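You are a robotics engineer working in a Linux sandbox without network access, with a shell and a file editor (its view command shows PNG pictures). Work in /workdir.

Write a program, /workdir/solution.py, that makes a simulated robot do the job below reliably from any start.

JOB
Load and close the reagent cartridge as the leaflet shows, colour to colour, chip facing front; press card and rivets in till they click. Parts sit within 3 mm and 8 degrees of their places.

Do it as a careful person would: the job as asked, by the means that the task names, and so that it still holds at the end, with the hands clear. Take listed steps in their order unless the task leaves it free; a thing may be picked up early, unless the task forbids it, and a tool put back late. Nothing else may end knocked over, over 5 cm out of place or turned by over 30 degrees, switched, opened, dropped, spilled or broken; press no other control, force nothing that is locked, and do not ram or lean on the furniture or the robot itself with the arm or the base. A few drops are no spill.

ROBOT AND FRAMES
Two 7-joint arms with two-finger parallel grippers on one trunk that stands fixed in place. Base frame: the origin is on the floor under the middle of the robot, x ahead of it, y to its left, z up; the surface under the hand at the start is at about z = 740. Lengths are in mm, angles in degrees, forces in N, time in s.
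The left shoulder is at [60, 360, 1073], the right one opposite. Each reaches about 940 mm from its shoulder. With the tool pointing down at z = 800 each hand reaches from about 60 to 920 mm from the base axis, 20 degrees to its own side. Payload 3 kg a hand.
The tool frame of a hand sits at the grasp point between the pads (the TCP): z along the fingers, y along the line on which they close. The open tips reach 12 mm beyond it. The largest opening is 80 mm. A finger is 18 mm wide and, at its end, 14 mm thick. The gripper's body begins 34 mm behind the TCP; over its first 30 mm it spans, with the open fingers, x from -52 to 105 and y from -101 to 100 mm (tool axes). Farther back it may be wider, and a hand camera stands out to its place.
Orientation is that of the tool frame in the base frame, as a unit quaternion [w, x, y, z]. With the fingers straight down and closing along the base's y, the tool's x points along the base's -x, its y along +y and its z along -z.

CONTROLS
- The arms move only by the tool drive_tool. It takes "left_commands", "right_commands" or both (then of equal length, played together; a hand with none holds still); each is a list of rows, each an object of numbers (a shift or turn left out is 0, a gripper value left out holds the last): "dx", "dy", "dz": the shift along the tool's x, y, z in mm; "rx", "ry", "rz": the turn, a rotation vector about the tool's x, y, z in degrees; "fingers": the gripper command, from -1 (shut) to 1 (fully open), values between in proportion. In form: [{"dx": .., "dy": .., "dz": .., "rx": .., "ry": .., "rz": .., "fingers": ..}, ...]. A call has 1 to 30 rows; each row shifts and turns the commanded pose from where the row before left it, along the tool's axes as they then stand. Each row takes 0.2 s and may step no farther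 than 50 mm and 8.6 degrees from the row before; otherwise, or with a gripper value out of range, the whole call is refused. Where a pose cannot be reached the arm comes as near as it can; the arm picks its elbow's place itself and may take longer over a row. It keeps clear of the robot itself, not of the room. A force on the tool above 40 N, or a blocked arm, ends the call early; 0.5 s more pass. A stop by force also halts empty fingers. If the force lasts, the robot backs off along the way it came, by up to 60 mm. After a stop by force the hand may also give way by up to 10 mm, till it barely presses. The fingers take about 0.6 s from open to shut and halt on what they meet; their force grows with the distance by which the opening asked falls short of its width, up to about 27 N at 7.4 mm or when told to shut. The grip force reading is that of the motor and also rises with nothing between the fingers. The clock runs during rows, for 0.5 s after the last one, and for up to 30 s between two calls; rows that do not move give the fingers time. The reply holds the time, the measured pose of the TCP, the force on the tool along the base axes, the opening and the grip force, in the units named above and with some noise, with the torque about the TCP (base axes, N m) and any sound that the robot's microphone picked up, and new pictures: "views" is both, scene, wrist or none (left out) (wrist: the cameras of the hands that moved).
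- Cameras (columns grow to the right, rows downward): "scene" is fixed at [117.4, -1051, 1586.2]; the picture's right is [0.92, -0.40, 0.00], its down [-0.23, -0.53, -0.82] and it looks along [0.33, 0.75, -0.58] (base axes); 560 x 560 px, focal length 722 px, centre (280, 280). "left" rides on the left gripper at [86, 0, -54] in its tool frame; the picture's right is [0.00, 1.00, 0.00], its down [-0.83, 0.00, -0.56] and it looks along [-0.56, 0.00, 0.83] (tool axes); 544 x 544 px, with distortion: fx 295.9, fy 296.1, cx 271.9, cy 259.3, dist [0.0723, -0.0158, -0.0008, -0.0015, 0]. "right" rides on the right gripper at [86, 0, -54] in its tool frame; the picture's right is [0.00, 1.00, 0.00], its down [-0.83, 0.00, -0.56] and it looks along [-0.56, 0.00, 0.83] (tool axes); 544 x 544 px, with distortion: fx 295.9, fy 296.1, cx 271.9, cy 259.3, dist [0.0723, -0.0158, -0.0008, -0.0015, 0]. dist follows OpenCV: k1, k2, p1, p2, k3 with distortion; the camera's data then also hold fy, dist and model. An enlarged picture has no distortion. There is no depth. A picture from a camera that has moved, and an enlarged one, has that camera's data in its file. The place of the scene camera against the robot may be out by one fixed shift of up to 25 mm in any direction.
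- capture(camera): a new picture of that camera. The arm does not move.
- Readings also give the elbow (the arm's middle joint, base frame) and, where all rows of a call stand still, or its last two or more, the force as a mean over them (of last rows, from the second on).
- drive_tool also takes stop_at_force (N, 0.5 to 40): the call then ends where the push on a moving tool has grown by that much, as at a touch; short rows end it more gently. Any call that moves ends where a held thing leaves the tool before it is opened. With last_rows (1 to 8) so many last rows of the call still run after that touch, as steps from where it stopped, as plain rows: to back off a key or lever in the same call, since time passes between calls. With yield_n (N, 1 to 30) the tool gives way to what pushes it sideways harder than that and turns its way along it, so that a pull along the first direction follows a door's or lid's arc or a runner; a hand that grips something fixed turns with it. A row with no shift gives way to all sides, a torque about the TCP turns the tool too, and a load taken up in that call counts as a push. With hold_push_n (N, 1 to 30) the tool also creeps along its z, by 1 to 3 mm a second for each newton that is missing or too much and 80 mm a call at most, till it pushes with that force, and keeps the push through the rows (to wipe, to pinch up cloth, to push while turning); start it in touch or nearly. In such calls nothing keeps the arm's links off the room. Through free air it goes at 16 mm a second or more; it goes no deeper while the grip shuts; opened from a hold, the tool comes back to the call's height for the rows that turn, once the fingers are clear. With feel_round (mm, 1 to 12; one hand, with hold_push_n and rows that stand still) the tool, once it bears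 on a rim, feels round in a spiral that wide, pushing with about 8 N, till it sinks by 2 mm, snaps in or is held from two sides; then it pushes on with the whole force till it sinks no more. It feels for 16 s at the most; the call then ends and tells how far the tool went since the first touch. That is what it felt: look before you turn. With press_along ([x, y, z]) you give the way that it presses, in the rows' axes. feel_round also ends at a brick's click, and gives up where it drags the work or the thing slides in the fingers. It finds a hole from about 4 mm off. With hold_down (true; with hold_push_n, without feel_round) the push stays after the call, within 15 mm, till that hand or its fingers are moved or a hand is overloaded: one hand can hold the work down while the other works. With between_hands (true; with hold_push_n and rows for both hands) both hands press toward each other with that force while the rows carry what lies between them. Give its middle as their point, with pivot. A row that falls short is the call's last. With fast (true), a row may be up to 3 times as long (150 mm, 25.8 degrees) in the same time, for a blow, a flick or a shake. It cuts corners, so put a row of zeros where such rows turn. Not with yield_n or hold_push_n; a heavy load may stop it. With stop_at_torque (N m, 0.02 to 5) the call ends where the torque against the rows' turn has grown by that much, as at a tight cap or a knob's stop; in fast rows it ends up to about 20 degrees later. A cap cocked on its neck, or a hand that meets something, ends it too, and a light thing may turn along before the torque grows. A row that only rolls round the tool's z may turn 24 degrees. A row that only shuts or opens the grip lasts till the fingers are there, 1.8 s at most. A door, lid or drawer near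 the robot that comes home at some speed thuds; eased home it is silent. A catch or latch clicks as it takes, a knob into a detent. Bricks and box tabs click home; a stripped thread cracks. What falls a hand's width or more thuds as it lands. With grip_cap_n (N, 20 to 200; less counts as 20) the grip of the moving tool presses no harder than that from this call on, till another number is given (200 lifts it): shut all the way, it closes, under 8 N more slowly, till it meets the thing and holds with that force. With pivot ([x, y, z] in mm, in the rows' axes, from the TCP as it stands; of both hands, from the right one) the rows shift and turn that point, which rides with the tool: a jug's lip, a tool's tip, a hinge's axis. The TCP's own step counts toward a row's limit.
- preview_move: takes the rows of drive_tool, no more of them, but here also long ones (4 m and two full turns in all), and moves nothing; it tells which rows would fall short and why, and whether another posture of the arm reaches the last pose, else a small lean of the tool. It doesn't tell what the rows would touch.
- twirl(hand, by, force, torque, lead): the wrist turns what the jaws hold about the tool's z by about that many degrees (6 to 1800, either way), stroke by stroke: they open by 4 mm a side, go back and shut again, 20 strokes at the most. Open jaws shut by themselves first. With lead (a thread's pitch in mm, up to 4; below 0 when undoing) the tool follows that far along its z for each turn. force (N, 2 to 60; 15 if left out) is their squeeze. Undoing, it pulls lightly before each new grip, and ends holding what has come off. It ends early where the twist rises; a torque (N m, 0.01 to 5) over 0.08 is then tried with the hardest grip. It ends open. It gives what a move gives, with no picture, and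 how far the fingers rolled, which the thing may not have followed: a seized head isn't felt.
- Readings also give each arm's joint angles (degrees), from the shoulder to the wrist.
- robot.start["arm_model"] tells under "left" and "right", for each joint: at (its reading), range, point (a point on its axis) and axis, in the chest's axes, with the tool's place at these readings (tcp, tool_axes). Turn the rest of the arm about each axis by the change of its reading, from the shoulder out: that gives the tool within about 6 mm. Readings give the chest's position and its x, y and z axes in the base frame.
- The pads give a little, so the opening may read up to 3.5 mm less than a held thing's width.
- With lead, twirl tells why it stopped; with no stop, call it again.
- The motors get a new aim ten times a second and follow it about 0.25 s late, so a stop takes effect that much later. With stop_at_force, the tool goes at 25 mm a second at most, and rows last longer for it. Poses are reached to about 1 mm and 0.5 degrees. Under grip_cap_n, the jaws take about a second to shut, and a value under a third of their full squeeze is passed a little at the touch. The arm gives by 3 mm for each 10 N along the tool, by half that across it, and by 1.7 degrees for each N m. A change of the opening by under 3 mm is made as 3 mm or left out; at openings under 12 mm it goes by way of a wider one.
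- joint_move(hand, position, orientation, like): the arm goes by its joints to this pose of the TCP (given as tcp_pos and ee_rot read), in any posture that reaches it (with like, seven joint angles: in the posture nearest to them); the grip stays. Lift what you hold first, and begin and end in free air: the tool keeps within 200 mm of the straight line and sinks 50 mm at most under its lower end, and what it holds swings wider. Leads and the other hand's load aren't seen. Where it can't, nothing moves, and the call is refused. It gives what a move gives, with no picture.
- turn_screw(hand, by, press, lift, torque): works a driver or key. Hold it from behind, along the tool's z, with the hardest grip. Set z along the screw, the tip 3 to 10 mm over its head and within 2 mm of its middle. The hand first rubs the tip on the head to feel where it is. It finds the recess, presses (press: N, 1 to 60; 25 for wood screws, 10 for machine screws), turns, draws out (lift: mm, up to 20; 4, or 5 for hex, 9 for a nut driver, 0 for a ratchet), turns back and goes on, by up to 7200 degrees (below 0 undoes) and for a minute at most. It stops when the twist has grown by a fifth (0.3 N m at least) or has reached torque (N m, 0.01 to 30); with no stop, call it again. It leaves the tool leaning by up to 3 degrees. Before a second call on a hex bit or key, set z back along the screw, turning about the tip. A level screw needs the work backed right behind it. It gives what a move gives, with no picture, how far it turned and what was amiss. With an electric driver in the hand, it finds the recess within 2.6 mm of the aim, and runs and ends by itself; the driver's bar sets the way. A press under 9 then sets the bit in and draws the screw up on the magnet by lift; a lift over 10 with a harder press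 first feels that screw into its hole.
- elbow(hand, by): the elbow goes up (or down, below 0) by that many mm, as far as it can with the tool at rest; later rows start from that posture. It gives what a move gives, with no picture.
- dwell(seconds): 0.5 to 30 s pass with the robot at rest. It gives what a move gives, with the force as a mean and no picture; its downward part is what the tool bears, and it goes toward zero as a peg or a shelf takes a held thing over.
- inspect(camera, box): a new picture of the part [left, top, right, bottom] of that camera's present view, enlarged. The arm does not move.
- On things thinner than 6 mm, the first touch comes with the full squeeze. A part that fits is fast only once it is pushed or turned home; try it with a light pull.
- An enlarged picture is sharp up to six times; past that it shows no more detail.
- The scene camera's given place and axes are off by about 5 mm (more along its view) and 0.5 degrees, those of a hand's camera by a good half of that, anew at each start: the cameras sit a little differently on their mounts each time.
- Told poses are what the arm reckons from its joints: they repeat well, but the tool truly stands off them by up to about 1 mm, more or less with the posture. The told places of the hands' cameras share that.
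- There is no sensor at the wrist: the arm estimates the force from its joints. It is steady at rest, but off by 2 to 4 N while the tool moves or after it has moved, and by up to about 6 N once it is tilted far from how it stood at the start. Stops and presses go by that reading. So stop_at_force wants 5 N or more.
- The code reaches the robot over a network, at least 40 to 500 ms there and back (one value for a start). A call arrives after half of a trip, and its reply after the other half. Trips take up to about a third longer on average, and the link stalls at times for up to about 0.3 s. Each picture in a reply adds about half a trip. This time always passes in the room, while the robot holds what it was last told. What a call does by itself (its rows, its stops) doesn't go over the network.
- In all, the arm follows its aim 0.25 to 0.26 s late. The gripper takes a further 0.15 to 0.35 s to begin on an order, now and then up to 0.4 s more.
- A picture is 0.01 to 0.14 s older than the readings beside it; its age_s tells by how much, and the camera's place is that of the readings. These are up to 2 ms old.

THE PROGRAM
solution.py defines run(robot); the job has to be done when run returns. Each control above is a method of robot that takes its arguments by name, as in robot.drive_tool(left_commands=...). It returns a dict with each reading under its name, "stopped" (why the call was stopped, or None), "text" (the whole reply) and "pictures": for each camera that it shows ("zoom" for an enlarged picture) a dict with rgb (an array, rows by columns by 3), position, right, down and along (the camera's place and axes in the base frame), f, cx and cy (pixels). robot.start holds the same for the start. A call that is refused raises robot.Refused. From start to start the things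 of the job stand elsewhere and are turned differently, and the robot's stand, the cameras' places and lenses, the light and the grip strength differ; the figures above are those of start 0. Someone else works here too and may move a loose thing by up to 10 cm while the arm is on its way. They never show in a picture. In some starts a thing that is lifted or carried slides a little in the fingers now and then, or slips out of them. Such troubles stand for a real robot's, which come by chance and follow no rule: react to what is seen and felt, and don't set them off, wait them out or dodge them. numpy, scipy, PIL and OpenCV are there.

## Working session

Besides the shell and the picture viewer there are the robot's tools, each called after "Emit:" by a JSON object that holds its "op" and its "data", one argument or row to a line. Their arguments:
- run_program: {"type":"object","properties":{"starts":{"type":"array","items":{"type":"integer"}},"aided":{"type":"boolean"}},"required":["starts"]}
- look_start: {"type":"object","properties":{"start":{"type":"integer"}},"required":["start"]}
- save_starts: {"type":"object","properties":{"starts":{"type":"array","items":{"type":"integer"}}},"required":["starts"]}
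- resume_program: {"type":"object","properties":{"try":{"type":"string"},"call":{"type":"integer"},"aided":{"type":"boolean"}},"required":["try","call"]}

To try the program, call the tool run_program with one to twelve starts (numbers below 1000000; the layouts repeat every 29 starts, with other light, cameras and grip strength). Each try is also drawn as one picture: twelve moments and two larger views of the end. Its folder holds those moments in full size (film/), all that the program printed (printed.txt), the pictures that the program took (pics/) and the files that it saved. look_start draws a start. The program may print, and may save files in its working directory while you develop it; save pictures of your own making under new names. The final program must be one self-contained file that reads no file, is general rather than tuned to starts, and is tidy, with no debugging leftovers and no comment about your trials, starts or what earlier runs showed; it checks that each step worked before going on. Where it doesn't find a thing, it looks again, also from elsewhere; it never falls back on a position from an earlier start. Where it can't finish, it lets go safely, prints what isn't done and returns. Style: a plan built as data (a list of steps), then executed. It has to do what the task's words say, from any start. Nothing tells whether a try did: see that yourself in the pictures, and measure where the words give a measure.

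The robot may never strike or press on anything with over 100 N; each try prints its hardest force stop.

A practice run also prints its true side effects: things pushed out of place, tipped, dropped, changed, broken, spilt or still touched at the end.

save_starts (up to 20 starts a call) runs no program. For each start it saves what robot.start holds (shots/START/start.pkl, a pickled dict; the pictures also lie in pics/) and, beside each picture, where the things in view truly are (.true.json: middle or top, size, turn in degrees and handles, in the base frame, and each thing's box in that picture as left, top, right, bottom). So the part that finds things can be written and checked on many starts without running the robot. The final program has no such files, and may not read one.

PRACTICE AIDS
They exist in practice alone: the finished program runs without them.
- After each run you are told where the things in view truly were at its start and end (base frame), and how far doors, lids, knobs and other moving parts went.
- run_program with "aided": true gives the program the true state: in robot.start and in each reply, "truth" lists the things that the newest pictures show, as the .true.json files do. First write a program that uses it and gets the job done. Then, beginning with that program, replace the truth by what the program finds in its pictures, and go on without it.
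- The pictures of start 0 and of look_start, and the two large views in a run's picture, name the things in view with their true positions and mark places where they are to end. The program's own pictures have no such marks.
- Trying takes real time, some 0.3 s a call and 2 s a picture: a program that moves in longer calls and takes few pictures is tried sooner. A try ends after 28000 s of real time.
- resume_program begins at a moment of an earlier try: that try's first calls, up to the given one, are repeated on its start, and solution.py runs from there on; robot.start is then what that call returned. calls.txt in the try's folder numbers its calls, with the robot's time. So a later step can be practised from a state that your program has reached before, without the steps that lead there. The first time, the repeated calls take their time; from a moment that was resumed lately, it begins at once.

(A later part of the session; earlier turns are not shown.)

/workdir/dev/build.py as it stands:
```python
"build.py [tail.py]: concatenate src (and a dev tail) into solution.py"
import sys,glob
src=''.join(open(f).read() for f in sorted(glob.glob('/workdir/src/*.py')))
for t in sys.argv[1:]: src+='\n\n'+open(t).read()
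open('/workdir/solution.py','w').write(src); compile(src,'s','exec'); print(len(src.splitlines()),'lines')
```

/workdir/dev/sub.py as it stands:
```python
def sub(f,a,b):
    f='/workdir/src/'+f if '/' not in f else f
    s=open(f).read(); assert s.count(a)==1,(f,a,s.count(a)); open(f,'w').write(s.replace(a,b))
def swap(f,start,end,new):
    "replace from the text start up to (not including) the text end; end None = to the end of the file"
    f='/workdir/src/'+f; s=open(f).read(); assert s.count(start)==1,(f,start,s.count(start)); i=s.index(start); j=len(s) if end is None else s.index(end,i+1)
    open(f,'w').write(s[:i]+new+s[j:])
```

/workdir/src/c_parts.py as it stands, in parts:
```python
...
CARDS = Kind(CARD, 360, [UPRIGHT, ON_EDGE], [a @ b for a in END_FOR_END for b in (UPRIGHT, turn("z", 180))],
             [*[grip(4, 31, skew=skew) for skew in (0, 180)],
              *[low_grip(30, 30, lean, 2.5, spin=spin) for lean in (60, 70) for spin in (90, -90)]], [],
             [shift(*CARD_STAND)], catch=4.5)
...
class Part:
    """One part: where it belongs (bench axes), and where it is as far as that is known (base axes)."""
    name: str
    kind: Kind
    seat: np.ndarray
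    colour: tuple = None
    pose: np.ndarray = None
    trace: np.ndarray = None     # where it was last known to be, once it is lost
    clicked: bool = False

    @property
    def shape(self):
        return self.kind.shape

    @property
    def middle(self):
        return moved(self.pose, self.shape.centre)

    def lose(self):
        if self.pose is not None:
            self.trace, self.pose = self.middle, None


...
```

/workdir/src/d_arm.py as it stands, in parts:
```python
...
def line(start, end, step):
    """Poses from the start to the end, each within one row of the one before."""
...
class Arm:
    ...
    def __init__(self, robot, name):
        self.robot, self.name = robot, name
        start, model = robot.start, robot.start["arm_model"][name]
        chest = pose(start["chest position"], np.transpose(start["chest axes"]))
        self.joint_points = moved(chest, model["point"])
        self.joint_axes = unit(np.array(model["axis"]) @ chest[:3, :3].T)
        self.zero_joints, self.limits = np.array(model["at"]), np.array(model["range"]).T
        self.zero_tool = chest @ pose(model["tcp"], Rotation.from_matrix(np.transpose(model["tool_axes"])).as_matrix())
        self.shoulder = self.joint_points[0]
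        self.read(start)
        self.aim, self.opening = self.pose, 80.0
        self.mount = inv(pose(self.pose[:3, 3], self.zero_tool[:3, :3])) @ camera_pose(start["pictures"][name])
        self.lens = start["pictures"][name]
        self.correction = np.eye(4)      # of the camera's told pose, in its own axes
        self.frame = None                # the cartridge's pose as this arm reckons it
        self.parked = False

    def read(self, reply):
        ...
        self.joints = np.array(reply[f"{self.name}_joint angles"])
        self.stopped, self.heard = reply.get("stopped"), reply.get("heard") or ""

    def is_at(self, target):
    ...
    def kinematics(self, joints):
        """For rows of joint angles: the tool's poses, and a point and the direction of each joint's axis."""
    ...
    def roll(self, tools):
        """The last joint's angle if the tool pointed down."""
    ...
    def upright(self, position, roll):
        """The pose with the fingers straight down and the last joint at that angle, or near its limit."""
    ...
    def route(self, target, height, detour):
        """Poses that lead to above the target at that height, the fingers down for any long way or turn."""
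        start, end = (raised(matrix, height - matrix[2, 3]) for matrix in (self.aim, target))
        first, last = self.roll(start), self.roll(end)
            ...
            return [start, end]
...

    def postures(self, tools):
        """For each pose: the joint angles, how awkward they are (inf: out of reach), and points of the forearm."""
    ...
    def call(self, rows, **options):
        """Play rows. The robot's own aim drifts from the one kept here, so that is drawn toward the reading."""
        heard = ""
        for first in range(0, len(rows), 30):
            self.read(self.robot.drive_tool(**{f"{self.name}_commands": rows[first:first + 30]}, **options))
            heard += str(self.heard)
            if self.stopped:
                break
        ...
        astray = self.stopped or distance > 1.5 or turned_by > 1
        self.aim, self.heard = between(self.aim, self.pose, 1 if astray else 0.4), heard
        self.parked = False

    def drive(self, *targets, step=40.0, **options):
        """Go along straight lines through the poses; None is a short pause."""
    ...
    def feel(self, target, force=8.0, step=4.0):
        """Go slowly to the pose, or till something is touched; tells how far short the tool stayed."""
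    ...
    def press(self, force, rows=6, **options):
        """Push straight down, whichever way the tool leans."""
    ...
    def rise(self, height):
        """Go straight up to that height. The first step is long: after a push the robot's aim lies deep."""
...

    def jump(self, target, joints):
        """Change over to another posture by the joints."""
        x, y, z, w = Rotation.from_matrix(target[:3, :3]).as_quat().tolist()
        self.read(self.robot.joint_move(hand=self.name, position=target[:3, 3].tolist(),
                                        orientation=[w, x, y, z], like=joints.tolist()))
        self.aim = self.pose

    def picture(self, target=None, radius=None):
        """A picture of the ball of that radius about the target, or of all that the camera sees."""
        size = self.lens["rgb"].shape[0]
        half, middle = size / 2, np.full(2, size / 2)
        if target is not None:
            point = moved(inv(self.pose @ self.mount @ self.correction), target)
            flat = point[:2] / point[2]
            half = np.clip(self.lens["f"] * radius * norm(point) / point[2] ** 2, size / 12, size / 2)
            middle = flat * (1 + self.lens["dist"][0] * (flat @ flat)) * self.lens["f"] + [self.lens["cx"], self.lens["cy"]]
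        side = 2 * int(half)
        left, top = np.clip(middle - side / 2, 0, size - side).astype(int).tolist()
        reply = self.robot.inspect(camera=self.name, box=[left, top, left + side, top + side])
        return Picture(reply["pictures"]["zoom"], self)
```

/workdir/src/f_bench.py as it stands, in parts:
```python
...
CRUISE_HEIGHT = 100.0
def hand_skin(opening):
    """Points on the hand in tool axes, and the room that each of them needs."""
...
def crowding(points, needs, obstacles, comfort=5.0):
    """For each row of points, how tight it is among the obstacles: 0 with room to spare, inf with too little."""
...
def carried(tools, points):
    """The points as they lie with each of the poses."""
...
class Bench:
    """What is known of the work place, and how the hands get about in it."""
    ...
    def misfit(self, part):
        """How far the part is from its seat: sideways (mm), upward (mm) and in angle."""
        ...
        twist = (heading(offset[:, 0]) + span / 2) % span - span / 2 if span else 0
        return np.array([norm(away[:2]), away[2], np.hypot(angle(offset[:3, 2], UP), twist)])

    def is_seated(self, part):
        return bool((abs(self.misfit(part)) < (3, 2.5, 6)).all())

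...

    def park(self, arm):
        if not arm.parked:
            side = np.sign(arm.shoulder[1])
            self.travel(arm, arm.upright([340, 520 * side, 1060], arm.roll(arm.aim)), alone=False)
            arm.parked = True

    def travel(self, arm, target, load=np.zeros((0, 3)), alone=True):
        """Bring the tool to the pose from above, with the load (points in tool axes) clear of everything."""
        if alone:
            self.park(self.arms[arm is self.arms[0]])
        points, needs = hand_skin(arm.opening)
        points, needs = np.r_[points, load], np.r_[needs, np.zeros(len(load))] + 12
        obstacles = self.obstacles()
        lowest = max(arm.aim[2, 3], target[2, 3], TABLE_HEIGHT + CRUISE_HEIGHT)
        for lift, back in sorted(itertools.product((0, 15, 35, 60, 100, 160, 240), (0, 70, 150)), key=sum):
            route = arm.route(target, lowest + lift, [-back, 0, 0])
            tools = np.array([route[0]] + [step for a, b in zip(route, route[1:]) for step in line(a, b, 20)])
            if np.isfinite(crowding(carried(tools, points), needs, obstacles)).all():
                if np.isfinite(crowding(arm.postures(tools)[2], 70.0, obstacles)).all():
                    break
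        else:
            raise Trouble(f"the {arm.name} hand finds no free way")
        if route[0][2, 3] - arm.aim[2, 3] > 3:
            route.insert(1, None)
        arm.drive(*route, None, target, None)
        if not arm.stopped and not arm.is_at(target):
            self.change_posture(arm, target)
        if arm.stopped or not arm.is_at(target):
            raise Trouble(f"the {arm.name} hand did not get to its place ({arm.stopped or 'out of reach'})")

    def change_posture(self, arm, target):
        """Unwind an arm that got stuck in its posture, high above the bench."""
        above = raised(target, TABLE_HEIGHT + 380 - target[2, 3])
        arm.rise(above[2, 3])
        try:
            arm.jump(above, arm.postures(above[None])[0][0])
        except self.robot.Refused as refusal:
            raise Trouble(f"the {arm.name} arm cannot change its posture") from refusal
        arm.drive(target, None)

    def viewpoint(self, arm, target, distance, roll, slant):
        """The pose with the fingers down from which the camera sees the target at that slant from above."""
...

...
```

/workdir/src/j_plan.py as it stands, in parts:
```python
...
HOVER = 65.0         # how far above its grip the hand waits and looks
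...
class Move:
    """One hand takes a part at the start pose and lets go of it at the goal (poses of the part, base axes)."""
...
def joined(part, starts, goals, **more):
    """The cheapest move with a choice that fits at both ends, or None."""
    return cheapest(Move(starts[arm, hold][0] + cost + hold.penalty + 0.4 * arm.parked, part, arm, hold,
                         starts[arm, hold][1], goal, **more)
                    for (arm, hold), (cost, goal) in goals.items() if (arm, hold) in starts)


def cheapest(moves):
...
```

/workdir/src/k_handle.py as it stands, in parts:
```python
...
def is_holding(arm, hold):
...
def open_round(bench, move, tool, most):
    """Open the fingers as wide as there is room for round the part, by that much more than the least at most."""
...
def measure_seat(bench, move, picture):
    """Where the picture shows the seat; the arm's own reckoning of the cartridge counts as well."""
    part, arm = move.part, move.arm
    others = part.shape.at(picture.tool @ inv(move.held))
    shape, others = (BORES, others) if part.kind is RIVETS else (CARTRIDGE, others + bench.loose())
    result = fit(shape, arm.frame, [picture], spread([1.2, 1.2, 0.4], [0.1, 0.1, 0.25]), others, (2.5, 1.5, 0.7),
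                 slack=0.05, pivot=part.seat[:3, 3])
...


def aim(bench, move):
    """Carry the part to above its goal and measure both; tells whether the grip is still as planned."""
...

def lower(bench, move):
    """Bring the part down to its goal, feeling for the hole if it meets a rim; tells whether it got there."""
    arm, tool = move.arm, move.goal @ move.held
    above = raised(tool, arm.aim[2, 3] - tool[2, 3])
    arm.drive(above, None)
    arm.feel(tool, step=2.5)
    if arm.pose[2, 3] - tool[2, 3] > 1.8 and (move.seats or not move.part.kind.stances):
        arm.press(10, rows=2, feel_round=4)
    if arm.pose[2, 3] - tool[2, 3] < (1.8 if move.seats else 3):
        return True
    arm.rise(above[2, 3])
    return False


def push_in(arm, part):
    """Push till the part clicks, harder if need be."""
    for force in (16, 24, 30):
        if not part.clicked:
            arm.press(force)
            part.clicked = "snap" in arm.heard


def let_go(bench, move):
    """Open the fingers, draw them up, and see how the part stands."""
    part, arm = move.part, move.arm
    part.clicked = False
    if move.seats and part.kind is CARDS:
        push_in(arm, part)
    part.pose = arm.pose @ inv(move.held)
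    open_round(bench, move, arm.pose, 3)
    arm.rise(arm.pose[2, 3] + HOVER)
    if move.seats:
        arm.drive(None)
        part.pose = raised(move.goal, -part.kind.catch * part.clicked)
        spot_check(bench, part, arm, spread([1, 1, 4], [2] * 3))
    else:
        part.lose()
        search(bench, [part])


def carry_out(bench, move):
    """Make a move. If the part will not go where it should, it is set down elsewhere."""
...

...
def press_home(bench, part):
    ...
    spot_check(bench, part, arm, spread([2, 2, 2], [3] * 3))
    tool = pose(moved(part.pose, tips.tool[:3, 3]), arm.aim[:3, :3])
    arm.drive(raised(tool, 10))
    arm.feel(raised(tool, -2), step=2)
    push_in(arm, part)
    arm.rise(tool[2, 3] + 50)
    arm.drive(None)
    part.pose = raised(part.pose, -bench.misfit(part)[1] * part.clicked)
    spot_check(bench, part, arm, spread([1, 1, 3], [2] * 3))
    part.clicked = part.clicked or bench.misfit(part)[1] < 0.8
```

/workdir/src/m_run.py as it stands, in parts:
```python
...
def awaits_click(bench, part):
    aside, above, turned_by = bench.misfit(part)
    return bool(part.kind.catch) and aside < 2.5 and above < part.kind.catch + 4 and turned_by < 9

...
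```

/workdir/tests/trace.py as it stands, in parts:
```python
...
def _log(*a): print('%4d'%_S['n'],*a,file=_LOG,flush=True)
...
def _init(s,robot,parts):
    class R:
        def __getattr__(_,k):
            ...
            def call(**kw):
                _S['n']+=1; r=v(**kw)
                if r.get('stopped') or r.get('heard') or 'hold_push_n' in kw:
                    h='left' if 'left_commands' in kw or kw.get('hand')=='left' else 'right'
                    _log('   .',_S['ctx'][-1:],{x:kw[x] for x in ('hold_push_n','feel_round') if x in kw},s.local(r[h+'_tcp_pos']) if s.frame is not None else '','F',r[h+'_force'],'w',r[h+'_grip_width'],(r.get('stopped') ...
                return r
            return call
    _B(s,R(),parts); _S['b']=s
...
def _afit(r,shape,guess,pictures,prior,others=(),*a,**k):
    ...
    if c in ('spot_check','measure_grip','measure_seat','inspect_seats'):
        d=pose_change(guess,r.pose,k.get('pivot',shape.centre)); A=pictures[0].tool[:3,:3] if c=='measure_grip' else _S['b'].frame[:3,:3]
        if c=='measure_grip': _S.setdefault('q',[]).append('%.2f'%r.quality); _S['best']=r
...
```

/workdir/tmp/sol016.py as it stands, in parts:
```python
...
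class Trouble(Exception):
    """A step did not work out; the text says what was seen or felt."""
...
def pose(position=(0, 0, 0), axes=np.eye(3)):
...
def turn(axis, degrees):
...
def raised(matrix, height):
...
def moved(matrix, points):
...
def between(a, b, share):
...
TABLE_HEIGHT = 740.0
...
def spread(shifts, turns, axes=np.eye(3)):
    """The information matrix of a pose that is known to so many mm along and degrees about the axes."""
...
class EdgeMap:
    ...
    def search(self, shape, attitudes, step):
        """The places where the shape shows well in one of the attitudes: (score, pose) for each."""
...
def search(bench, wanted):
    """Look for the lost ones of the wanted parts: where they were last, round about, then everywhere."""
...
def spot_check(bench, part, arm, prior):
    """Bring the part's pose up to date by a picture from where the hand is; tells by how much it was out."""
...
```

```bash
cd /workdir && python3 - <<'E'
exec(open('/workdir/dev/sub.py').read())
# sounds accumulate
sub('d_arm.py',"""        self.shoulder = self.joint_points[0]
        self.read(start)""","""        self.shoulder = self.joint_points[0]
        self.heard_click = False         # since it was last cleared
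        self.read(start)""")
sub('d_arm.py',"""        self.stopped, self.heard = reply.get("stopped"), reply.get("heard") or \"\"
""","""        self.stopped = reply.get("stopped")
        self.heard_click |= "snap" in str(reply.get("heard"))
""")
sub('d_arm.py',"""        heard = ""
""","")
sub('d_arm.py',"""            heard += str(self.heard)
""","")
sub('d_arm.py',"self.aim, self.heard = between(self.aim, self.pose, 1 if astray else 0.4), heard","self.aim = between(self.aim, self.pose, 1 if astray else 0.4)")
swap('d_arm.py',"    def jump(","    def picture(",'''    def unwind(self, height):
        """Straight moves wind the shoulder's joints up against each other; undo that, staying above that height."""
        joints = self.postures(self.aim[None])[0][0]
        if abs(joints - self.joints)[:3].max() < 15:
            return
        sag = self.pose[2, 3] - self.kinematics(np.linspace(self.joints, joints, 9))[0][:, 2, 3].min()
        self.rise(height + np.clip(sag, 0, 50) + 10)
        x, y, z, w = Rotation.from_matrix(self.aim[:3, :3]).as_quat().tolist()
        with suppress(self.robot.Refused):
            self.read(self.robot.joint_move(hand=self.name, position=self.aim[:3, 3].tolist(), orientation=[w, x, y, z],
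                                            like=self.postures(self.aim[None])[0][0].tolist()))
            self.aim = self.pose

''')
swap('f_bench.py',"    def park(","    def viewpoint(",'''    def park(self, arm):
        if not arm.parked:
            self.travel(arm, arm.upright([470, 780 * np.sign(arm.shoulder[1]), 1020], arm.roll(arm.aim)), alone=False)
            arm.parked = True

    def free_route(self, arm, target, load):
        """The lowest way to above the target on which the hand and its load stay clear of everything."""
        points, needs = hand_skin(arm.opening)
        points, needs = np.r_[points, load], np.r_[needs, np.zeros(len(load))] + 12
        obstacles = self.obstacles()
        lowest = max(arm.aim[2, 3], target[2, 3], TABLE_HEIGHT + CRUISE_HEIGHT)
        for lift, back in sorted(itertools.product((0, 15, 35, 60, 100, 160, 240), (0, 70, 150)), key=sum):
            route = arm.route(target, lowest + lift, [-back, 0, 0])
            tools = np.array([route[0]] + [step for a, b in zip(route, route[1:]) for step in line(a, b, 20)])
            if np.isfinite(crowding(carried(tools, points), needs, obstacles)).all():
                if np.isfinite(crowding(arm.postures(tools)[2], 70.0, obstacles)).all():
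                    return route
        raise Trouble(f"the {arm.name} hand finds no free way")

    def follow(self, arm, target, load):
        """Go to the pose by a free route; tells whether the tool got there."""
        arm.unwind(max(arm.aim[2, 3] - 10, TABLE_HEIGHT + CRUISE_HEIGHT + 40))
        first, *onward = self.free_route(arm, target, load)
        arm.drive(first, *[None] * int(first[2, 3] - arm.aim[2, 3] > 3), *onward, None, target, None)
        if arm.stopped:
            raise Trouble(f"the {arm.name} hand {arm.stopped.split(';')[0]}")
        return arm.is_at(target)

    def travel(self, arm, target, load=np.zeros((0, 3)), alone=True):
        """Bring the tool to the pose from above, with the load (points in tool axes) clear of everything.

        An arm that falls short draws in toward its shoulder, where it can always unwind, and tries once more.
        """
        if alone:
            self.park(self.arms[arm is self.arms[0]])
        if not self.follow(arm, target, load):
            self.follow(arm, arm.upright([360, arm.shoulder[1], 1040], arm.roll(target)), load)
            if not self.follow(arm, target, load):
                raise Trouble(f"the {arm.name} hand cannot reach its place")

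''')
sub('f_bench.py',"""        return np.array([norm(away[:2]), away[2], np""","""        above = (moved(offset, part.shape.corners) - part.shape.corners)[:, 2].max()
        return np.array([norm(away[:2]), above, np""")
sub('f_bench.py',"< (3, 2.5, 6)","< (4.5, 2.8, 6)")
# handling
swap('k_handle.py',"def lower(","def carry_out(",'''def lower(bench, move):
    """Bring the part down to its goal, feeling for the hole if it meets a rim; tells whether it got there."""
    arm, kind, tool = move.arm, move.part.kind, move.goal @ move.held
    above, deep_enough = raised(tool, arm.aim[2, 3] - tool[2, 3]), tool[2, 3] + (1.8 + kind.catch / 2 if move.seats else 3)
    arm.drive(above, None)
    arm.heard_click = False
    arm.feel(tool, step=2.5)
    for options in ({}, {"feel_round": 3}):
        if arm.pose[2, 3] > deep_enough and is_holding(arm, move.grip) and (move.seats or not kind.stances):
            arm.press(10, rows=4, **options)
    if arm.pose[2, 3] < deep_enough:
        return True
    arm.rise(above[2, 3])
    return False


def push_in(arm):
    """Push till there is a click, harder if need be."""
    for force in (16, 24, 30):
        if not arm.heard_click:
            arm.press(force)


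def let_go(bench, move):
    """Open the fingers, draw them up, and see how the part stands."""
    part, arm = move.part, move.arm
    if move.seats and part.kind is CARDS:
        push_in(arm)
    part.pose, part.clicked = arm.pose @ inv(move.held), arm.heard_click
    open_round(bench, move, arm.pose, 3)
    arm.rise(arm.pose[2, 3] + HOVER)
    if move.seats:
        arm.drive(None)
        part.pose = raised(move.goal, -part.kind.catch * part.clicked)
        spot_check(bench, part, arm, spread([1.5, 1.5, 0.05 if part.clicked else 4], [2] * 3))
    else:
        part.lose()
        search(bench, [part])


''')
swap('k_handle.py',"    tool = pose(moved(part.pose, tips.tool",None,'''    tool = pose(moved(part.pose, tips.tool[:3, 3]), arm.aim[:3, :3])
    arm.drive(raised(tool, 10))
    arm.heard_click = False
    arm.feel(raised(tool, -2), step=2)
    push_in(arm)
    proud = arm.pose[2, 3] - (move.goal @ tips.tool)[2, 3]
    part.clicked = arm.heard_click or abs(proud) < 1.8
    arm.rise(tool[2, 3] + 50)
    arm.drive(None)
    part.pose = raised(part.pose, proud * (not part.clicked) - bench.misfit(part)[1])
    spot_check(bench, part, arm, spread([1.5, 1.5, 0.05], [2] * 3))
''')
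sub('k_handle.py',"spread([1.2, 1.2, 0.4], [0.1, 0.1, 0.25]), others, (2.5, 1.5, 0.7),","spread([2, 2, 0.4], [0.1, 0.1, 0.4]), others, (4, 2, 0.7),")
sub('m_run.py',"aside < 2.5 and above < part.kind.catch + 4 and turned_by < 9","aside < 6 and above < part.kind.catch + 5 and turned_by < 12")
# remember what failed
sub('c_parts.py',"""    clicked: bool = False
""","""    clicked: bool = False
    mishaps: list = field(default_factory=list)      # the arm and the grip of each move that went wrong
""")
sub('j_plan.py',"""    return cheapest(Move(starts[arm, hold][0] + cost + hold.penalty + 0.4 * arm.parked, part, arm, hold,
                         starts[arm, hold][1], goal, **more)
""","""    def dislike(arm, hold):
        return hold.penalty + 0.4 * arm.parked + 0.5 * part.mishaps.count((arm, hold)) ** 2

    return cheapest(Move(starts[arm, hold][0] + cost + dislike(arm, hold), part, arm, hold, starts[arm, hold][1], goal, **more)
""")
sub('k_handle.py',"""    part, arm = move.part, move.arm
    if part.pose is None and move.held""","""    part, arm = move.part, move.arm
    part.mishaps.append((arm, move.grip))
    if part.pose is None and move.held""")
T='/workdir/tests/trace.py'
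sub(T,"k.get('pivot',shape.centre)","k['pivot'] if 'pivot' in k else shape.centre")
sub(T,"(r.get('stopped') or '')[:150],r.get('heard') or '')","r.get('heard') or '',(r.get('stopped') or '').split('): ')[-1][:40])")
sub(T,"                _S['n']+=1; r=v(**kw)\n","""                _S['n']+=1
                if k=='joint_move':
                    a=s.arms[kw['hand']=='right']; _log('   unwind',a.name,a.joints.round().astype(int),np.round(kw['like']).astype(int))
                try: r=v(**kw)
                except robot.Refused as e: _log('REFUSED',k,e); raise
""")
E
cat > tests/elbow.py <<'E'
def run(robot):
    np.set_printoptions(precision=0,suppress=True,linewidth=200)
    robot.start['pictures']={h:robot.capture(camera=h)['pictures'][h] for h in ('left','right')}
    b=Bench(robot,[]); a=b.arms[1]; a.opening=0; b.arms[0].parked=True
    T=raised(a.pose,40); T[1,3]+=40
    for n in ('drive','unwind'):
        def w(f,n=n):
            def g(*x,**k): f(*x,**k); print(n,a.joints,a.pose[:3,3])
            return g
        setattr(a,n,w(getattr(a,n)))
    b.travel(a,T); b.park(a); b.travel(a,T); b.travel(a,a.upright([450,-200,950],0)); b.travel(a,a.upright([450,-450,950],0)); b.travel(a,T)
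E
python3 dev/build.py tests/elbow.py
```

```text
1922 lines
```

Emit:
{"op": "resume_program", "data": {
  "try": "016_start14",
  "call": 192
}}

```text
start 14: the program crashed; ended at 524 s after 9 calls; force stops 0; side effects: reagents red is still touched; picture: runs/019_start14/film.png
truly, at the start (base frame, mm): red reagent vial middle [589.0, -370.0, 767.0], turned 35.0 degrees; orange reagent vial middle [716.0, -238.0, 775.0], turned -120.0 degrees; yellow reagent vial middle [785.0, -202.0, 775.0], turned -83.0 degrees; green reagent vial middle [694.0, -409.0, 767.0], turned -94.0 degrees; blue reagent vial middle [623.0, -190.0, 777.0], turned -87.0 degrees; purple reagent vial middle [635.0, -357.0, 767.0], turned -174.0 degrees; pink reagent vial middle [768.0, -370.0, 748.0], turned -170.0 degrees; brown reagent vial middle [727.0, -177.0, 775.0], turned 150.0 degrees; teal buffer tank middle [670.0, 381.0, 754.0], turned -162.0 degrees; black buffer tank middle [772.0, 222.0, 775.0], turned -75.0 degrees; cream buffer tank middle [755.0, 376.0, 754.0], turned 62.0 degrees; white pooled library tube middle [608.0, 171.0, 772.0], turned -87.0 degrees; cartridge cover middle [569.0, -11.0, 760.0], turned -87.0 degrees; green chip card middle [604.0, 256.0, 766.0], turned -87.0 degrees; push rivet middle [546.0, 372.0, 748.0], turned -175.0 degrees; push rivet middle [560.0, 289.0, 757.0], turned 124.0 degrees
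truly, at the end (base frame, mm): red reagent vial middle [731.0, -38.0, 913.0], turned 116.0 degrees; orange reagent vial middle [716.0, -238.0, 775.0], turned -120.0 degrees; yellow reagent vial middle [785.0, -202.0, 775.0], turned -83.0 degrees; green reagent vial middle [694.0, -409.0, 767.0], turned -94.0 degrees; blue reagent vial middle [623.0, -190.0, 777.0], turned -87.0 degrees; purple reagent vial middle [635.0, -357.0, 767.0], turned -174.0 degrees; pink reagent vial middle [768.0, -370.0, 748.0], turned -170.0 degrees; brown reagent vial middle [727.0, -177.0, 775.0], turned 150.0 degrees; teal buffer tank middle [720.0, 90.0, 780.0], turned -87.0 degrees; black buffer tank middle [722.0, 57.0, 780.0], turned -88.0 degrees; cream buffer tank middle [724.0, 22.0, 780.0], turned 93.0 degrees; white pooled library tube middle [608.0, 171.0, 772.0], turned -87.0 degrees; cartridge cover middle [569.0, -11.0, 760.0], turned -87.0 degrees; green chip card middle [604.0, 256.0, 766.0], turned -87.0 degrees; push rivet middle [546.0, 372.0, 748.0], turned -175.0 degrees; push rivet middle [560.0, 289.0, 757.0], turned 124.0 degrees
drive [164. -85. -92.  71. -85.  89. -49.] [730. -35. 890.]
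unwind [164. -85. -92.  71. -85.  89. -49.] [730. -35. 890.]
drive [164. -84. -91.  70. -83.  91. -49.] [729. -36. 915.]
unwind [164. -84. -91.  70. -83.  91. -49.] [729. -36. 915.]
drive [164. -80. -93.  69. -80.  91. -49.] [731. -38. 935.]
unwind [164. -80. -93.  69. -80.  91. -49.] [731. -38. 935.]
drive [164. -80. -93.  69. -80.  91. -49.] [731. -38. 936.]
Traceback (most recent call last):
  File "solution.py", line 1922, in run
    b.travel(a,T); b.park(a); b.travel(a,T); b.travel(a,a.upright([450,-200,950],0)); b.travel(a,a.upright([450,-450,950],0)); b.travel(a,T)
    ~~~~~~~~^^^^^
  File "solution.py", line 963, in travel
    raise Trouble(f"the {arm.name} hand cannot reach its place")
<run_path>.Trouble: the right hand cannot reach its place
```

```bash
cd /workdir && python3 - <<'E'
exec(open('/workdir/dev/sub.py').read())
swap('d_arm.py',"    def unwind(","    def picture(",'''    def jump(self, target, joints):
        """Go by the joints to the pose, in about that posture; tells whether the robot found a way."""
        x, y, z, w = Rotation.from_matrix(target[:3, :3]).as_quat().tolist()
        try:
            self.read(self.robot.joint_move(hand=self.name, position=target[:3, 3].tolist(),
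                                            orientation=[w, x, y, z], like=joints.tolist()))
        except self.robot.Refused:
            return False
        self.aim, self.parked = self.pose, False
        return True

    def unwind(self, height):
        """Straight moves wind the shoulder's joints up against each other; undo that, staying above that height.

        If it cannot be done on the spot, the upper arm is first stood upright, where those joints turn freely.
        """
        joints = self.postures(self.aim[None])[0][0]
        if abs(joints - self.joints)[:3].max() < 15:
            return
        sag = self.pose[2, 3] - self.kinematics(np.linspace(self.joints, joints, 9))[0][:, 2, 3].min()
        self.rise(height + np.clip(sag, 0, 50) + 10)
        if not self.jump(self.aim, self.postures(self.aim[None])[0][0]):
            for twist in (np.clip(self.joints[0], -135, 135), 0):
                joints = np.array([twist, 0, -twist, 120, 0, 60, self.joints[6]])
                self.jump(self.kinematics(joints[None])[0][0], joints)

''')
swap('f_bench.py',"    def follow(","    def viewpoint(",'''    def travel(self, arm, target, load=np.zeros((0, 3)), alone=True):
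        """Bring the tool to the pose from above, with the load (points in tool axes) clear of everything."""
        if alone:
            self.park(self.arms[arm is self.arms[0]])
        for _ in range(2):
            arm.unwind(max(arm.aim[2, 3] - 10, TABLE_HEIGHT + CRUISE_HEIGHT + 40))
            first, *onward = self.free_route(arm, target, load)
            arm.drive(first, *[None] * int(first[2, 3] - arm.aim[2, 3] > 3), *onward, None, target, None)
            if arm.stopped:
                raise Trouble(f"a move was {arm.stopped.split(';')[0]}")
            if arm.is_at(target):
                return
        raise Trouble(f"the {arm.name} hand cannot reach its place")

''')
E
python3 dev/build.py tests/elbow.py
```

```text
1928 lines
```

Emit:
{"op": "resume_program", "data": {
  "try": "016_start14",
  "call": 192
}}

```text
start 14: the program crashed; ended at 543 s after 11 calls; force stops 0; side effects: reagents red is still touched; picture: runs/020_start14/film.png
truly, at the start (base frame, mm): red reagent vial middle [589.0, -370.0, 767.0], turned 35.0 degrees; orange reagent vial middle [716.0, -238.0, 775.0], turned -120.0 degrees; yellow reagent vial middle [785.0, -202.0, 775.0], turned -83.0 degrees; green reagent vial middle [694.0, -409.0, 767.0], turned -94.0 degrees; blue reagent vial middle [623.0, -190.0, 777.0], turned -87.0 degrees; purple reagent vial middle [635.0, -357.0, 767.0], turned -174.0 degrees; pink reagent vial middle [768.0, -370.0, 748.0], turned -170.0 degrees; brown reagent vial middle [727.0, -177.0, 775.0], turned 150.0 degrees; teal buffer tank middle [670.0, 381.0, 754.0], turned -162.0 degrees; black buffer tank middle [772.0, 222.0, 775.0], turned -75.0 degrees; cream buffer tank middle [755.0, 376.0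, 754.0], turned 62.0 degrees; white pooled library tube middle [608.0, 171.0, 772.0], turned -87.0 degrees; cartridge cover middle [569.0, -11.0, 760.0], turned -87.0 degrees; green chip card middle [604.0, 256.0, 766.0], turned -87.0 degrees; push rivet middle [546.0, 372.0, 748.0], turned -175.0 degrees; push rivet middle [560.0, 289.0, 757.0], turned 124.0 degrees
truly, at the end (base frame, mm): red reagent vial middle [712.0, -45.0, 1038.0], turned 109.0 degrees; orange reagent vial middle [716.0, -238.0, 775.0], turned -120.0 degrees; yellow reagent vial middle [785.0, -202.0, 775.0], turned -83.0 degrees; green reagent vial middle [694.0, -409.0, 767.0], turned -94.0 degrees; blue reagent vial middle [623.0, -190.0, 777.0], turned -87.0 degrees; purple reagent vial middle [635.0, -357.0, 767.0], turned -174.0 degrees; pink reagent vial middle [768.0, -370.0, 748.0], turned -170.0 degrees; brown reagent vial middle [727.0, -177.0, 775.0], turned 150.0 degrees; teal buffer tank middle [720.0, 90.0, 780.0], turned -87.0 degrees; black buffer tank middle [722.0, 57.0, 780.0], turned -88.0 degrees; cream buffer tank middle [724.0, 22.0, 780.0], turned 93.0 degrees; white pooled library tube middle [608.0, 171.0, 772.0], turned -87.0 degrees; cartridge cover middle [569.0, -11.0, 760.0], turned -87.0 degrees; green chip card middle [604.0, 256.0, 766.0], turned -87.0 degrees; push rivet middle [546.0, 372.0, 748.0], turned -175.0 degrees; push rivet middle [560.0, 289.0, 757.0], turned 124.0 degrees
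drive [164. -85. -92.  71. -85.  89. -49.] [730. -35. 891.]
unwind [ 126.    0. -126.  120.   -0.   60.  -49.] [ 604. -360. 1061.]
drive [164. -67. -93.  67. -67.  96. -44.] [ 714.  -46. 1062.]
unwind [ 128.    0. -128.  120.    0.   60.  -44.] [ 604. -360. 1061.]
drive [164. -67. -93.  67. -67.  96. -44.] [ 712.  -44. 1060.]
Traceback (most recent call last):
  File "solution.py", line 1928, in run
    b.travel(a,T); b.park(a); b.travel(a,T); b.travel(a,a.upright([450,-200,950],0)); b.travel(a,a.upright([450,-450,950],0)); b.travel(a,T)
    ~~~~~~~~^^^^^
  File "solution.py", line 969, in travel
    raise Trouble(f"the {arm.name} hand cannot reach its place")
<run_path>.Trouble: the right hand cannot reach its place
```

```bash
cd /workdir && cat > tests/elbow.py <<'E'
def run(robot):
    np.set_printoptions(precision=0,suppress=True,linewidth=200)
    robot.start['pictures']={h:robot.capture(camera=h)['pictures'][h] for h in ('left','right')}
    b=Bench(robot,[]); a=b.arms[1]; a.opening=0; b.arms[0].parked=True
    def J(*q):
        q=np.array(q,float); ok=a.jump(a.kinematics(q[None])[0][0],q); j=a.joints; r=robot.dwell(seconds=.5); print(q[:3],ok,j,r['right_joint angles'][0],r['clock'])
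    J(135,0,-135,120,0,60,-49); J(0,0,0,120,0,60,-49); J(90,0,-90,120,0,60,-49); J(0,20,0,100,0,60,-49); J(0,20,0,100,0,60,-49);
    J(40,20,-40,100,-10,60,-49); a.unwind(0); print('unw',a.joints)
    J(60,5,-60,120,-3,60,-49); a.unwind(0); print('unw',a.joints)
    J(0,20,0,100,0,60,-49)
    for p in ([730,0,900],[470,-780,1020],[730,0,900],[450,-200,950],[450,-450,950],[730,0,900],[400,-300,950],[700,-500,900],[400,-300,950],[730,0,900]):
        a.drive(*a.route(a.upright(p,0),p[2],[0,0,0]),None); print(p,a.joints,a.postures(a.aim[None])[0][0][:3])
E
python3 dev/build.py tests/elbow.py
```

```text
1929 lines
```

Emit:
{"op": "resume_program", "data": {
  "try": "016_start14",
  "call": 192
}}

```text
start 14: the program ran to its end; ended at 597 s after 30 calls; force stops 0; side effects: reagents red is still touched; picture: runs/021_start14/film.png
truly, at the start (base frame, mm): red reagent vial middle [589.0, -370.0, 767.0], turned 35.0 degrees; orange reagent vial middle [716.0, -238.0, 775.0], turned -120.0 degrees; yellow reagent vial middle [785.0, -202.0, 775.0], turned -83.0 degrees; green reagent vial middle [694.0, -409.0, 767.0], turned -94.0 degrees; blue reagent vial middle [623.0, -190.0, 777.0], turned -87.0 degrees; purple reagent vial middle [635.0, -357.0, 767.0], turned -174.0 degrees; pink reagent vial middle [768.0, -370.0, 748.0], turned -170.0 degrees; brown reagent vial middle [727.0, -177.0, 775.0], turned 150.0 degrees; teal buffer tank middle [670.0, 381.0, 754.0], turned -162.0 degrees; black buffer tank middle [772.0, 222.0, 775.0], turned -75.0 degrees; cream buffer tank middle [755.0, 376.0, 754.0], turned 62.0 degrees; white pooled library tube middle [608.0, 171.0, 772.0], turned -87.0 degrees; cartridge cover middle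 [569.0, -11.0, 760.0], turned -87.0 degrees; green chip card middle [604.0, 256.0, 766.0], turned -87.0 degrees; push rivet middle [546.0, 372.0, 748.0], turned -175.0 degrees; push rivet middle [560.0, 289.0, 757.0], turned 124.0 degrees
truly, at the end (base frame, mm): red reagent vial middle [731.0, 0.0, 878.0], turned 41.0 degrees; orange reagent vial middle [716.0, -238.0, 775.0], turned -120.0 degrees; yellow reagent vial middle [785.0, -202.0, 775.0], turned -83.0 degrees; green reagent vial middle [694.0, -409.0, 767.0], turned -94.0 degrees; blue reagent vial middle [623.0, -190.0, 777.0], turned -87.0 degrees; purple reagent vial middle [635.0, -357.0, 767.0], turned -174.0 degrees; pink reagent vial middle [768.0, -370.0, 748.0], turned -170.0 degrees; brown reagent vial middle [727.0, -177.0, 775.0], turned 150.0 degrees; teal buffer tank middle [720.0, 90.0, 780.0], turned -87.0 degrees; black buffer tank middle [722.0, 57.0, 780.0], turned -88.0 degrees; cream buffer tank middle [724.0, 22.0, 780.0], turned 93.0 degrees; white pooled library tube middle [608.0, 171.0, 772.0], turned -87.0 degrees; cartridge cover middle [569.0, -11.0, 760.0], turned -87.0 degrees; green chip card middle [604.0, 256.0, 766.0], turned -87.0 degrees; push rivet middle [546.0, 372.0, 748.0], turned -175.0 degrees; push rivet middle [560.0, 289.0, 757.0], turned 124.0 degrees
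[ 135.    0. -135.] True [ 125.   -0. -125.  120.   -0.   60.  -49.] 124.7 523.0
[0. 0. 0.] True [ 125.   -0. -125.  120.   -0.   60.  -49.] 124.7 529.1
[ 90.   0. -90.] True [ 125.   -0. -124.  120.   -0.   60.  -49.] 124.6 532.7
[ 0. 20.  0.] False [ 125.   -0. -124.  120.   -0.   60.  -49.] 124.6 534.4
[ 0. 20.  0.] False [ 125.   -0. -124.  120.   -0.   60.  -49.] 124.6 536.2
[ 40.  20. -40.] False [ 125.   -0. -124.  120.   -0.   60.  -49.] 124.6 537.9
unw [ 124.   -0. -124.  120.   -0.   60.  -49.]
[ 60.   5. -60.] True [ 56.   5. -55. 120.  -4.  60. -48.] 55.6 546.9
unw [  6.   3.  -5. 120.  -8.  60. -46.]
[ 0. 20.  0.] True [ -0.  20.   1. 100.  -0.  60. -49.] -0.5 552.5
[730, 0, 900] [27. 49.  3. 69. -2. 62.  1.] [28. 50.  0.]
[470, -780, 1020] [-16.  11. -31. 114.   7.  57.  -5.] [-46.   9.   0.]
[730, 0, 900] [28. 50.  0. 68.  0. 62.  0.] [28. 50.  0.]
[450, -200, 950] [ 24. -10.  -2. 150.  -1.  40.   1.] [ 22. -11.  -0.]
[450, -450, 950] [  3. -14. -17. 154.  -6.  40.   4.] [-13. -14.   0.]
[730, 0, 900] [27. 50.  1. 68. -1. 62.  0.] [28. 50.  0.]
[400, -300, 950] [ 16. -24.  -6. 164.  -4.  41.   3.] [ 10. -24.   0.]
[700, -500, 900] [  2.  31. -16. 103.  11.  48.  -7.] [-12.  30.  -0.]
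[400, -300, 950] [ 16. -24.  -6. 164.  -4.  41.   3.] [ 10. -24.  -0.]
[730, 0, 900] [28. 50.  1. 68. -1. 62.  0.] [28. 50. -0.]
```

```bash
cd /workdir && python3 - <<'E'
exec(open('/workdir/dev/sub.py').read())
sub('d_arm.py',"""            for twist in (np.clip(self.joints[0], -135, 135), 0):
                joints = np.array([twist, 0, -twist, 120, 0, 60, self.joints[6]])""","""            for twist in np.linspace(np.clip(self.joints[0], -135, 135), 0, 4):
                joints = np.array([twist, np.copysign(10, self.joints[1]), -twist, 120, 0, 60, self.joints[6]])""")
sub('d_arm.py',"[:3].max() < 15:","[:3].max() < 50:")
sub('d_arm.py',"Straight moves wind the shoulder's","Straight moves can wind the shoulder's")
sub('d_arm.py',"is first stood upright,","is first stood nearly upright,")
E
cat > tests/elbow.py <<'E'
def run(robot):
    np.set_printoptions(precision=0,suppress=True,linewidth=200)
    robot.start['pictures']={h:robot.capture(camera=h)['pictures'][h] for h in ('left','right')}
    b=Bench(robot,[]); a=b.arms[1]; a.opening=0; b.arms[0].parked=True
    T=raised(a.pose,40); T[1,3]+=40
    for n in ('drive','jump'):
        def w(f,n=n):
            def g(*x,**k): r=f(*x,**k); print(n,r,a.joints,a.pose[:3,3]); return r
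            return g
        setattr(a,n,w(getattr(a,n)))
    b.travel(a,T)
E
python3 dev/build.py tests/elbow.py
```

```text
1928 lines
```

Emit:
{"op": "resume_program", "data": {
  "try": "016_start14",
  "call": 192
}}

```text
start 14: the program crashed; ended at 535 s after 10 calls; force stops 0; side effects: reagents red is still touched; picture: runs/022_start14/film.png
truly, at the start (base frame, mm): red reagent vial middle [589.0, -370.0, 767.0], turned 35.0 degrees; orange reagent vial middle [716.0, -238.0, 775.0], turned -120.0 degrees; yellow reagent vial middle [785.0, -202.0, 775.0], turned -83.0 degrees; green reagent vial middle [694.0, -409.0, 767.0], turned -94.0 degrees; blue reagent vial middle [623.0, -190.0, 777.0], turned -87.0 degrees; purple reagent vial middle [635.0, -357.0, 767.0], turned -174.0 degrees; pink reagent vial middle [768.0, -370.0, 748.0], turned -170.0 degrees; brown reagent vial middle [727.0, -177.0, 775.0], turned 150.0 degrees; teal buffer tank middle [670.0, 381.0, 754.0], turned -162.0 degrees; black buffer tank middle [772.0, 222.0, 775.0], turned -75.0 degrees; cream buffer tank middle [755.0, 376.0, 754.0], turned 62.0 degrees; white pooled library tube middle [608.0, 171.0, 772.0], turned -87.0 degrees; cartridge cover middle [569.0, -11.0, 760.0], turned -87.0 degrees; green chip card middle [604.0, 256.0, 766.0], turned -87.0 degrees; push rivet middle [546.0, 372.0, 748.0], turned -175.0 degrees; push rivet middle [560.0, 289.0, 757.0], turned 124.0 degrees
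truly, at the end (base frame, mm): red reagent vial middle [722.0, -15.0, 1133.0], turned 113.0 degrees; orange reagent vial middle [716.0, -238.0, 775.0], turned -120.0 degrees; yellow reagent vial middle [785.0, -202.0, 775.0], turned -83.0 degrees; green reagent vial middle [694.0, -409.0, 767.0], turned -94.0 degrees; blue reagent vial middle [623.0, -190.0, 777.0], turned -87.0 degrees; purple reagent vial middle [635.0, -357.0, 767.0], turned -174.0 degrees; pink reagent vial middle [768.0, -370.0, 748.0], turned -170.0 degrees; brown reagent vial middle [727.0, -177.0, 775.0], turned 150.0 degrees; teal buffer tank middle [720.0, 90.0, 780.0], turned -87.0 degrees; black buffer tank middle [722.0, 57.0, 780.0], turned -88.0 degrees; cream buffer tank middle [724.0, 22.0, 780.0], turned 93.0 degrees; white pooled library tube middle [608.0, 171.0, 772.0], turned -87.0 degrees; cartridge cover middle [569.0, -11.0, 760.0], turned -87.0 degrees; green chip card middle [604.0, 256.0, 766.0], turned -87.0 degrees; push rivet middle [546.0, 372.0, 748.0], turned -175.0 degrees; push rivet middle [560.0, 289.0, 757.0], turned 124.0 degrees
drive None [164. -85. -92.  71. -85.  89. -49.] [729. -35. 890.]
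jump False [164. -85. -92.  71. -85.  89. -49.] [729. -35. 890.]
jump True [ 128.  -11. -127.  120.   -2.   60.  -47.] [ 599. -355.  995.]
jump True [ 91. -11. -91. 120.  -1.  60. -46.] [ 605. -358. 1061.]
jump True [ 44. -10. -44. 120.   1.  60. -47.] [ 602. -362. 1129.]
jump True [  2. -10.  -2. 120.  -0.  60. -46.] [ 598. -360. 1156.]
drive None [ 24.  53.  11.  25.  -9. 103. -70.] [ 722.  -16. 1156.]
drive None [ 24.  53.  11.  25.  -9. 103. -71.] [ 722.  -15. 1156.]
Traceback (most recent call last):
  File "solution.py", line 1928, in run
    b.travel(a,T)
    ~~~~~~~~^^^^^
  File "solution.py", line 969, in travel
    raise Trouble(f"the {arm.name} hand cannot reach its place")
<run_path>.Trouble: the right hand cannot reach its place
```

```bash
cd /workdir && python3 - <<'E'
exec(open('/workdir/dev/sub.py').read())
sub('d_arm.py','''"""Poses that lead to above the target at that height, the fingers down for any long way or turn."""
        start, end = (raised(matrix, height - matrix[2, 3]) for''','''"""Poses that lead to above the target at that height or more, the fingers down for any long way or turn."""
        start, end = (raised(matrix, max(height - matrix[2, 3], 0)) for''')
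sub('f_bench.py',"lowest = max(arm.aim[2, 3], target[2, 3], TABLE_HEIGHT + CRUISE_HEIGHT)","lowest = max(min(arm.aim[2, 3], target[2, 3]), TABLE_HEIGHT + CRUISE_HEIGHT)")
sub('f_bench.py',"(0, 15, 35, 60, 100, 160, 240)","(0, 20, 40, 65, 100, 140, 190, 260)")
E
python3 dev/build.py tests/trace.py
```

```text
1987 lines
```

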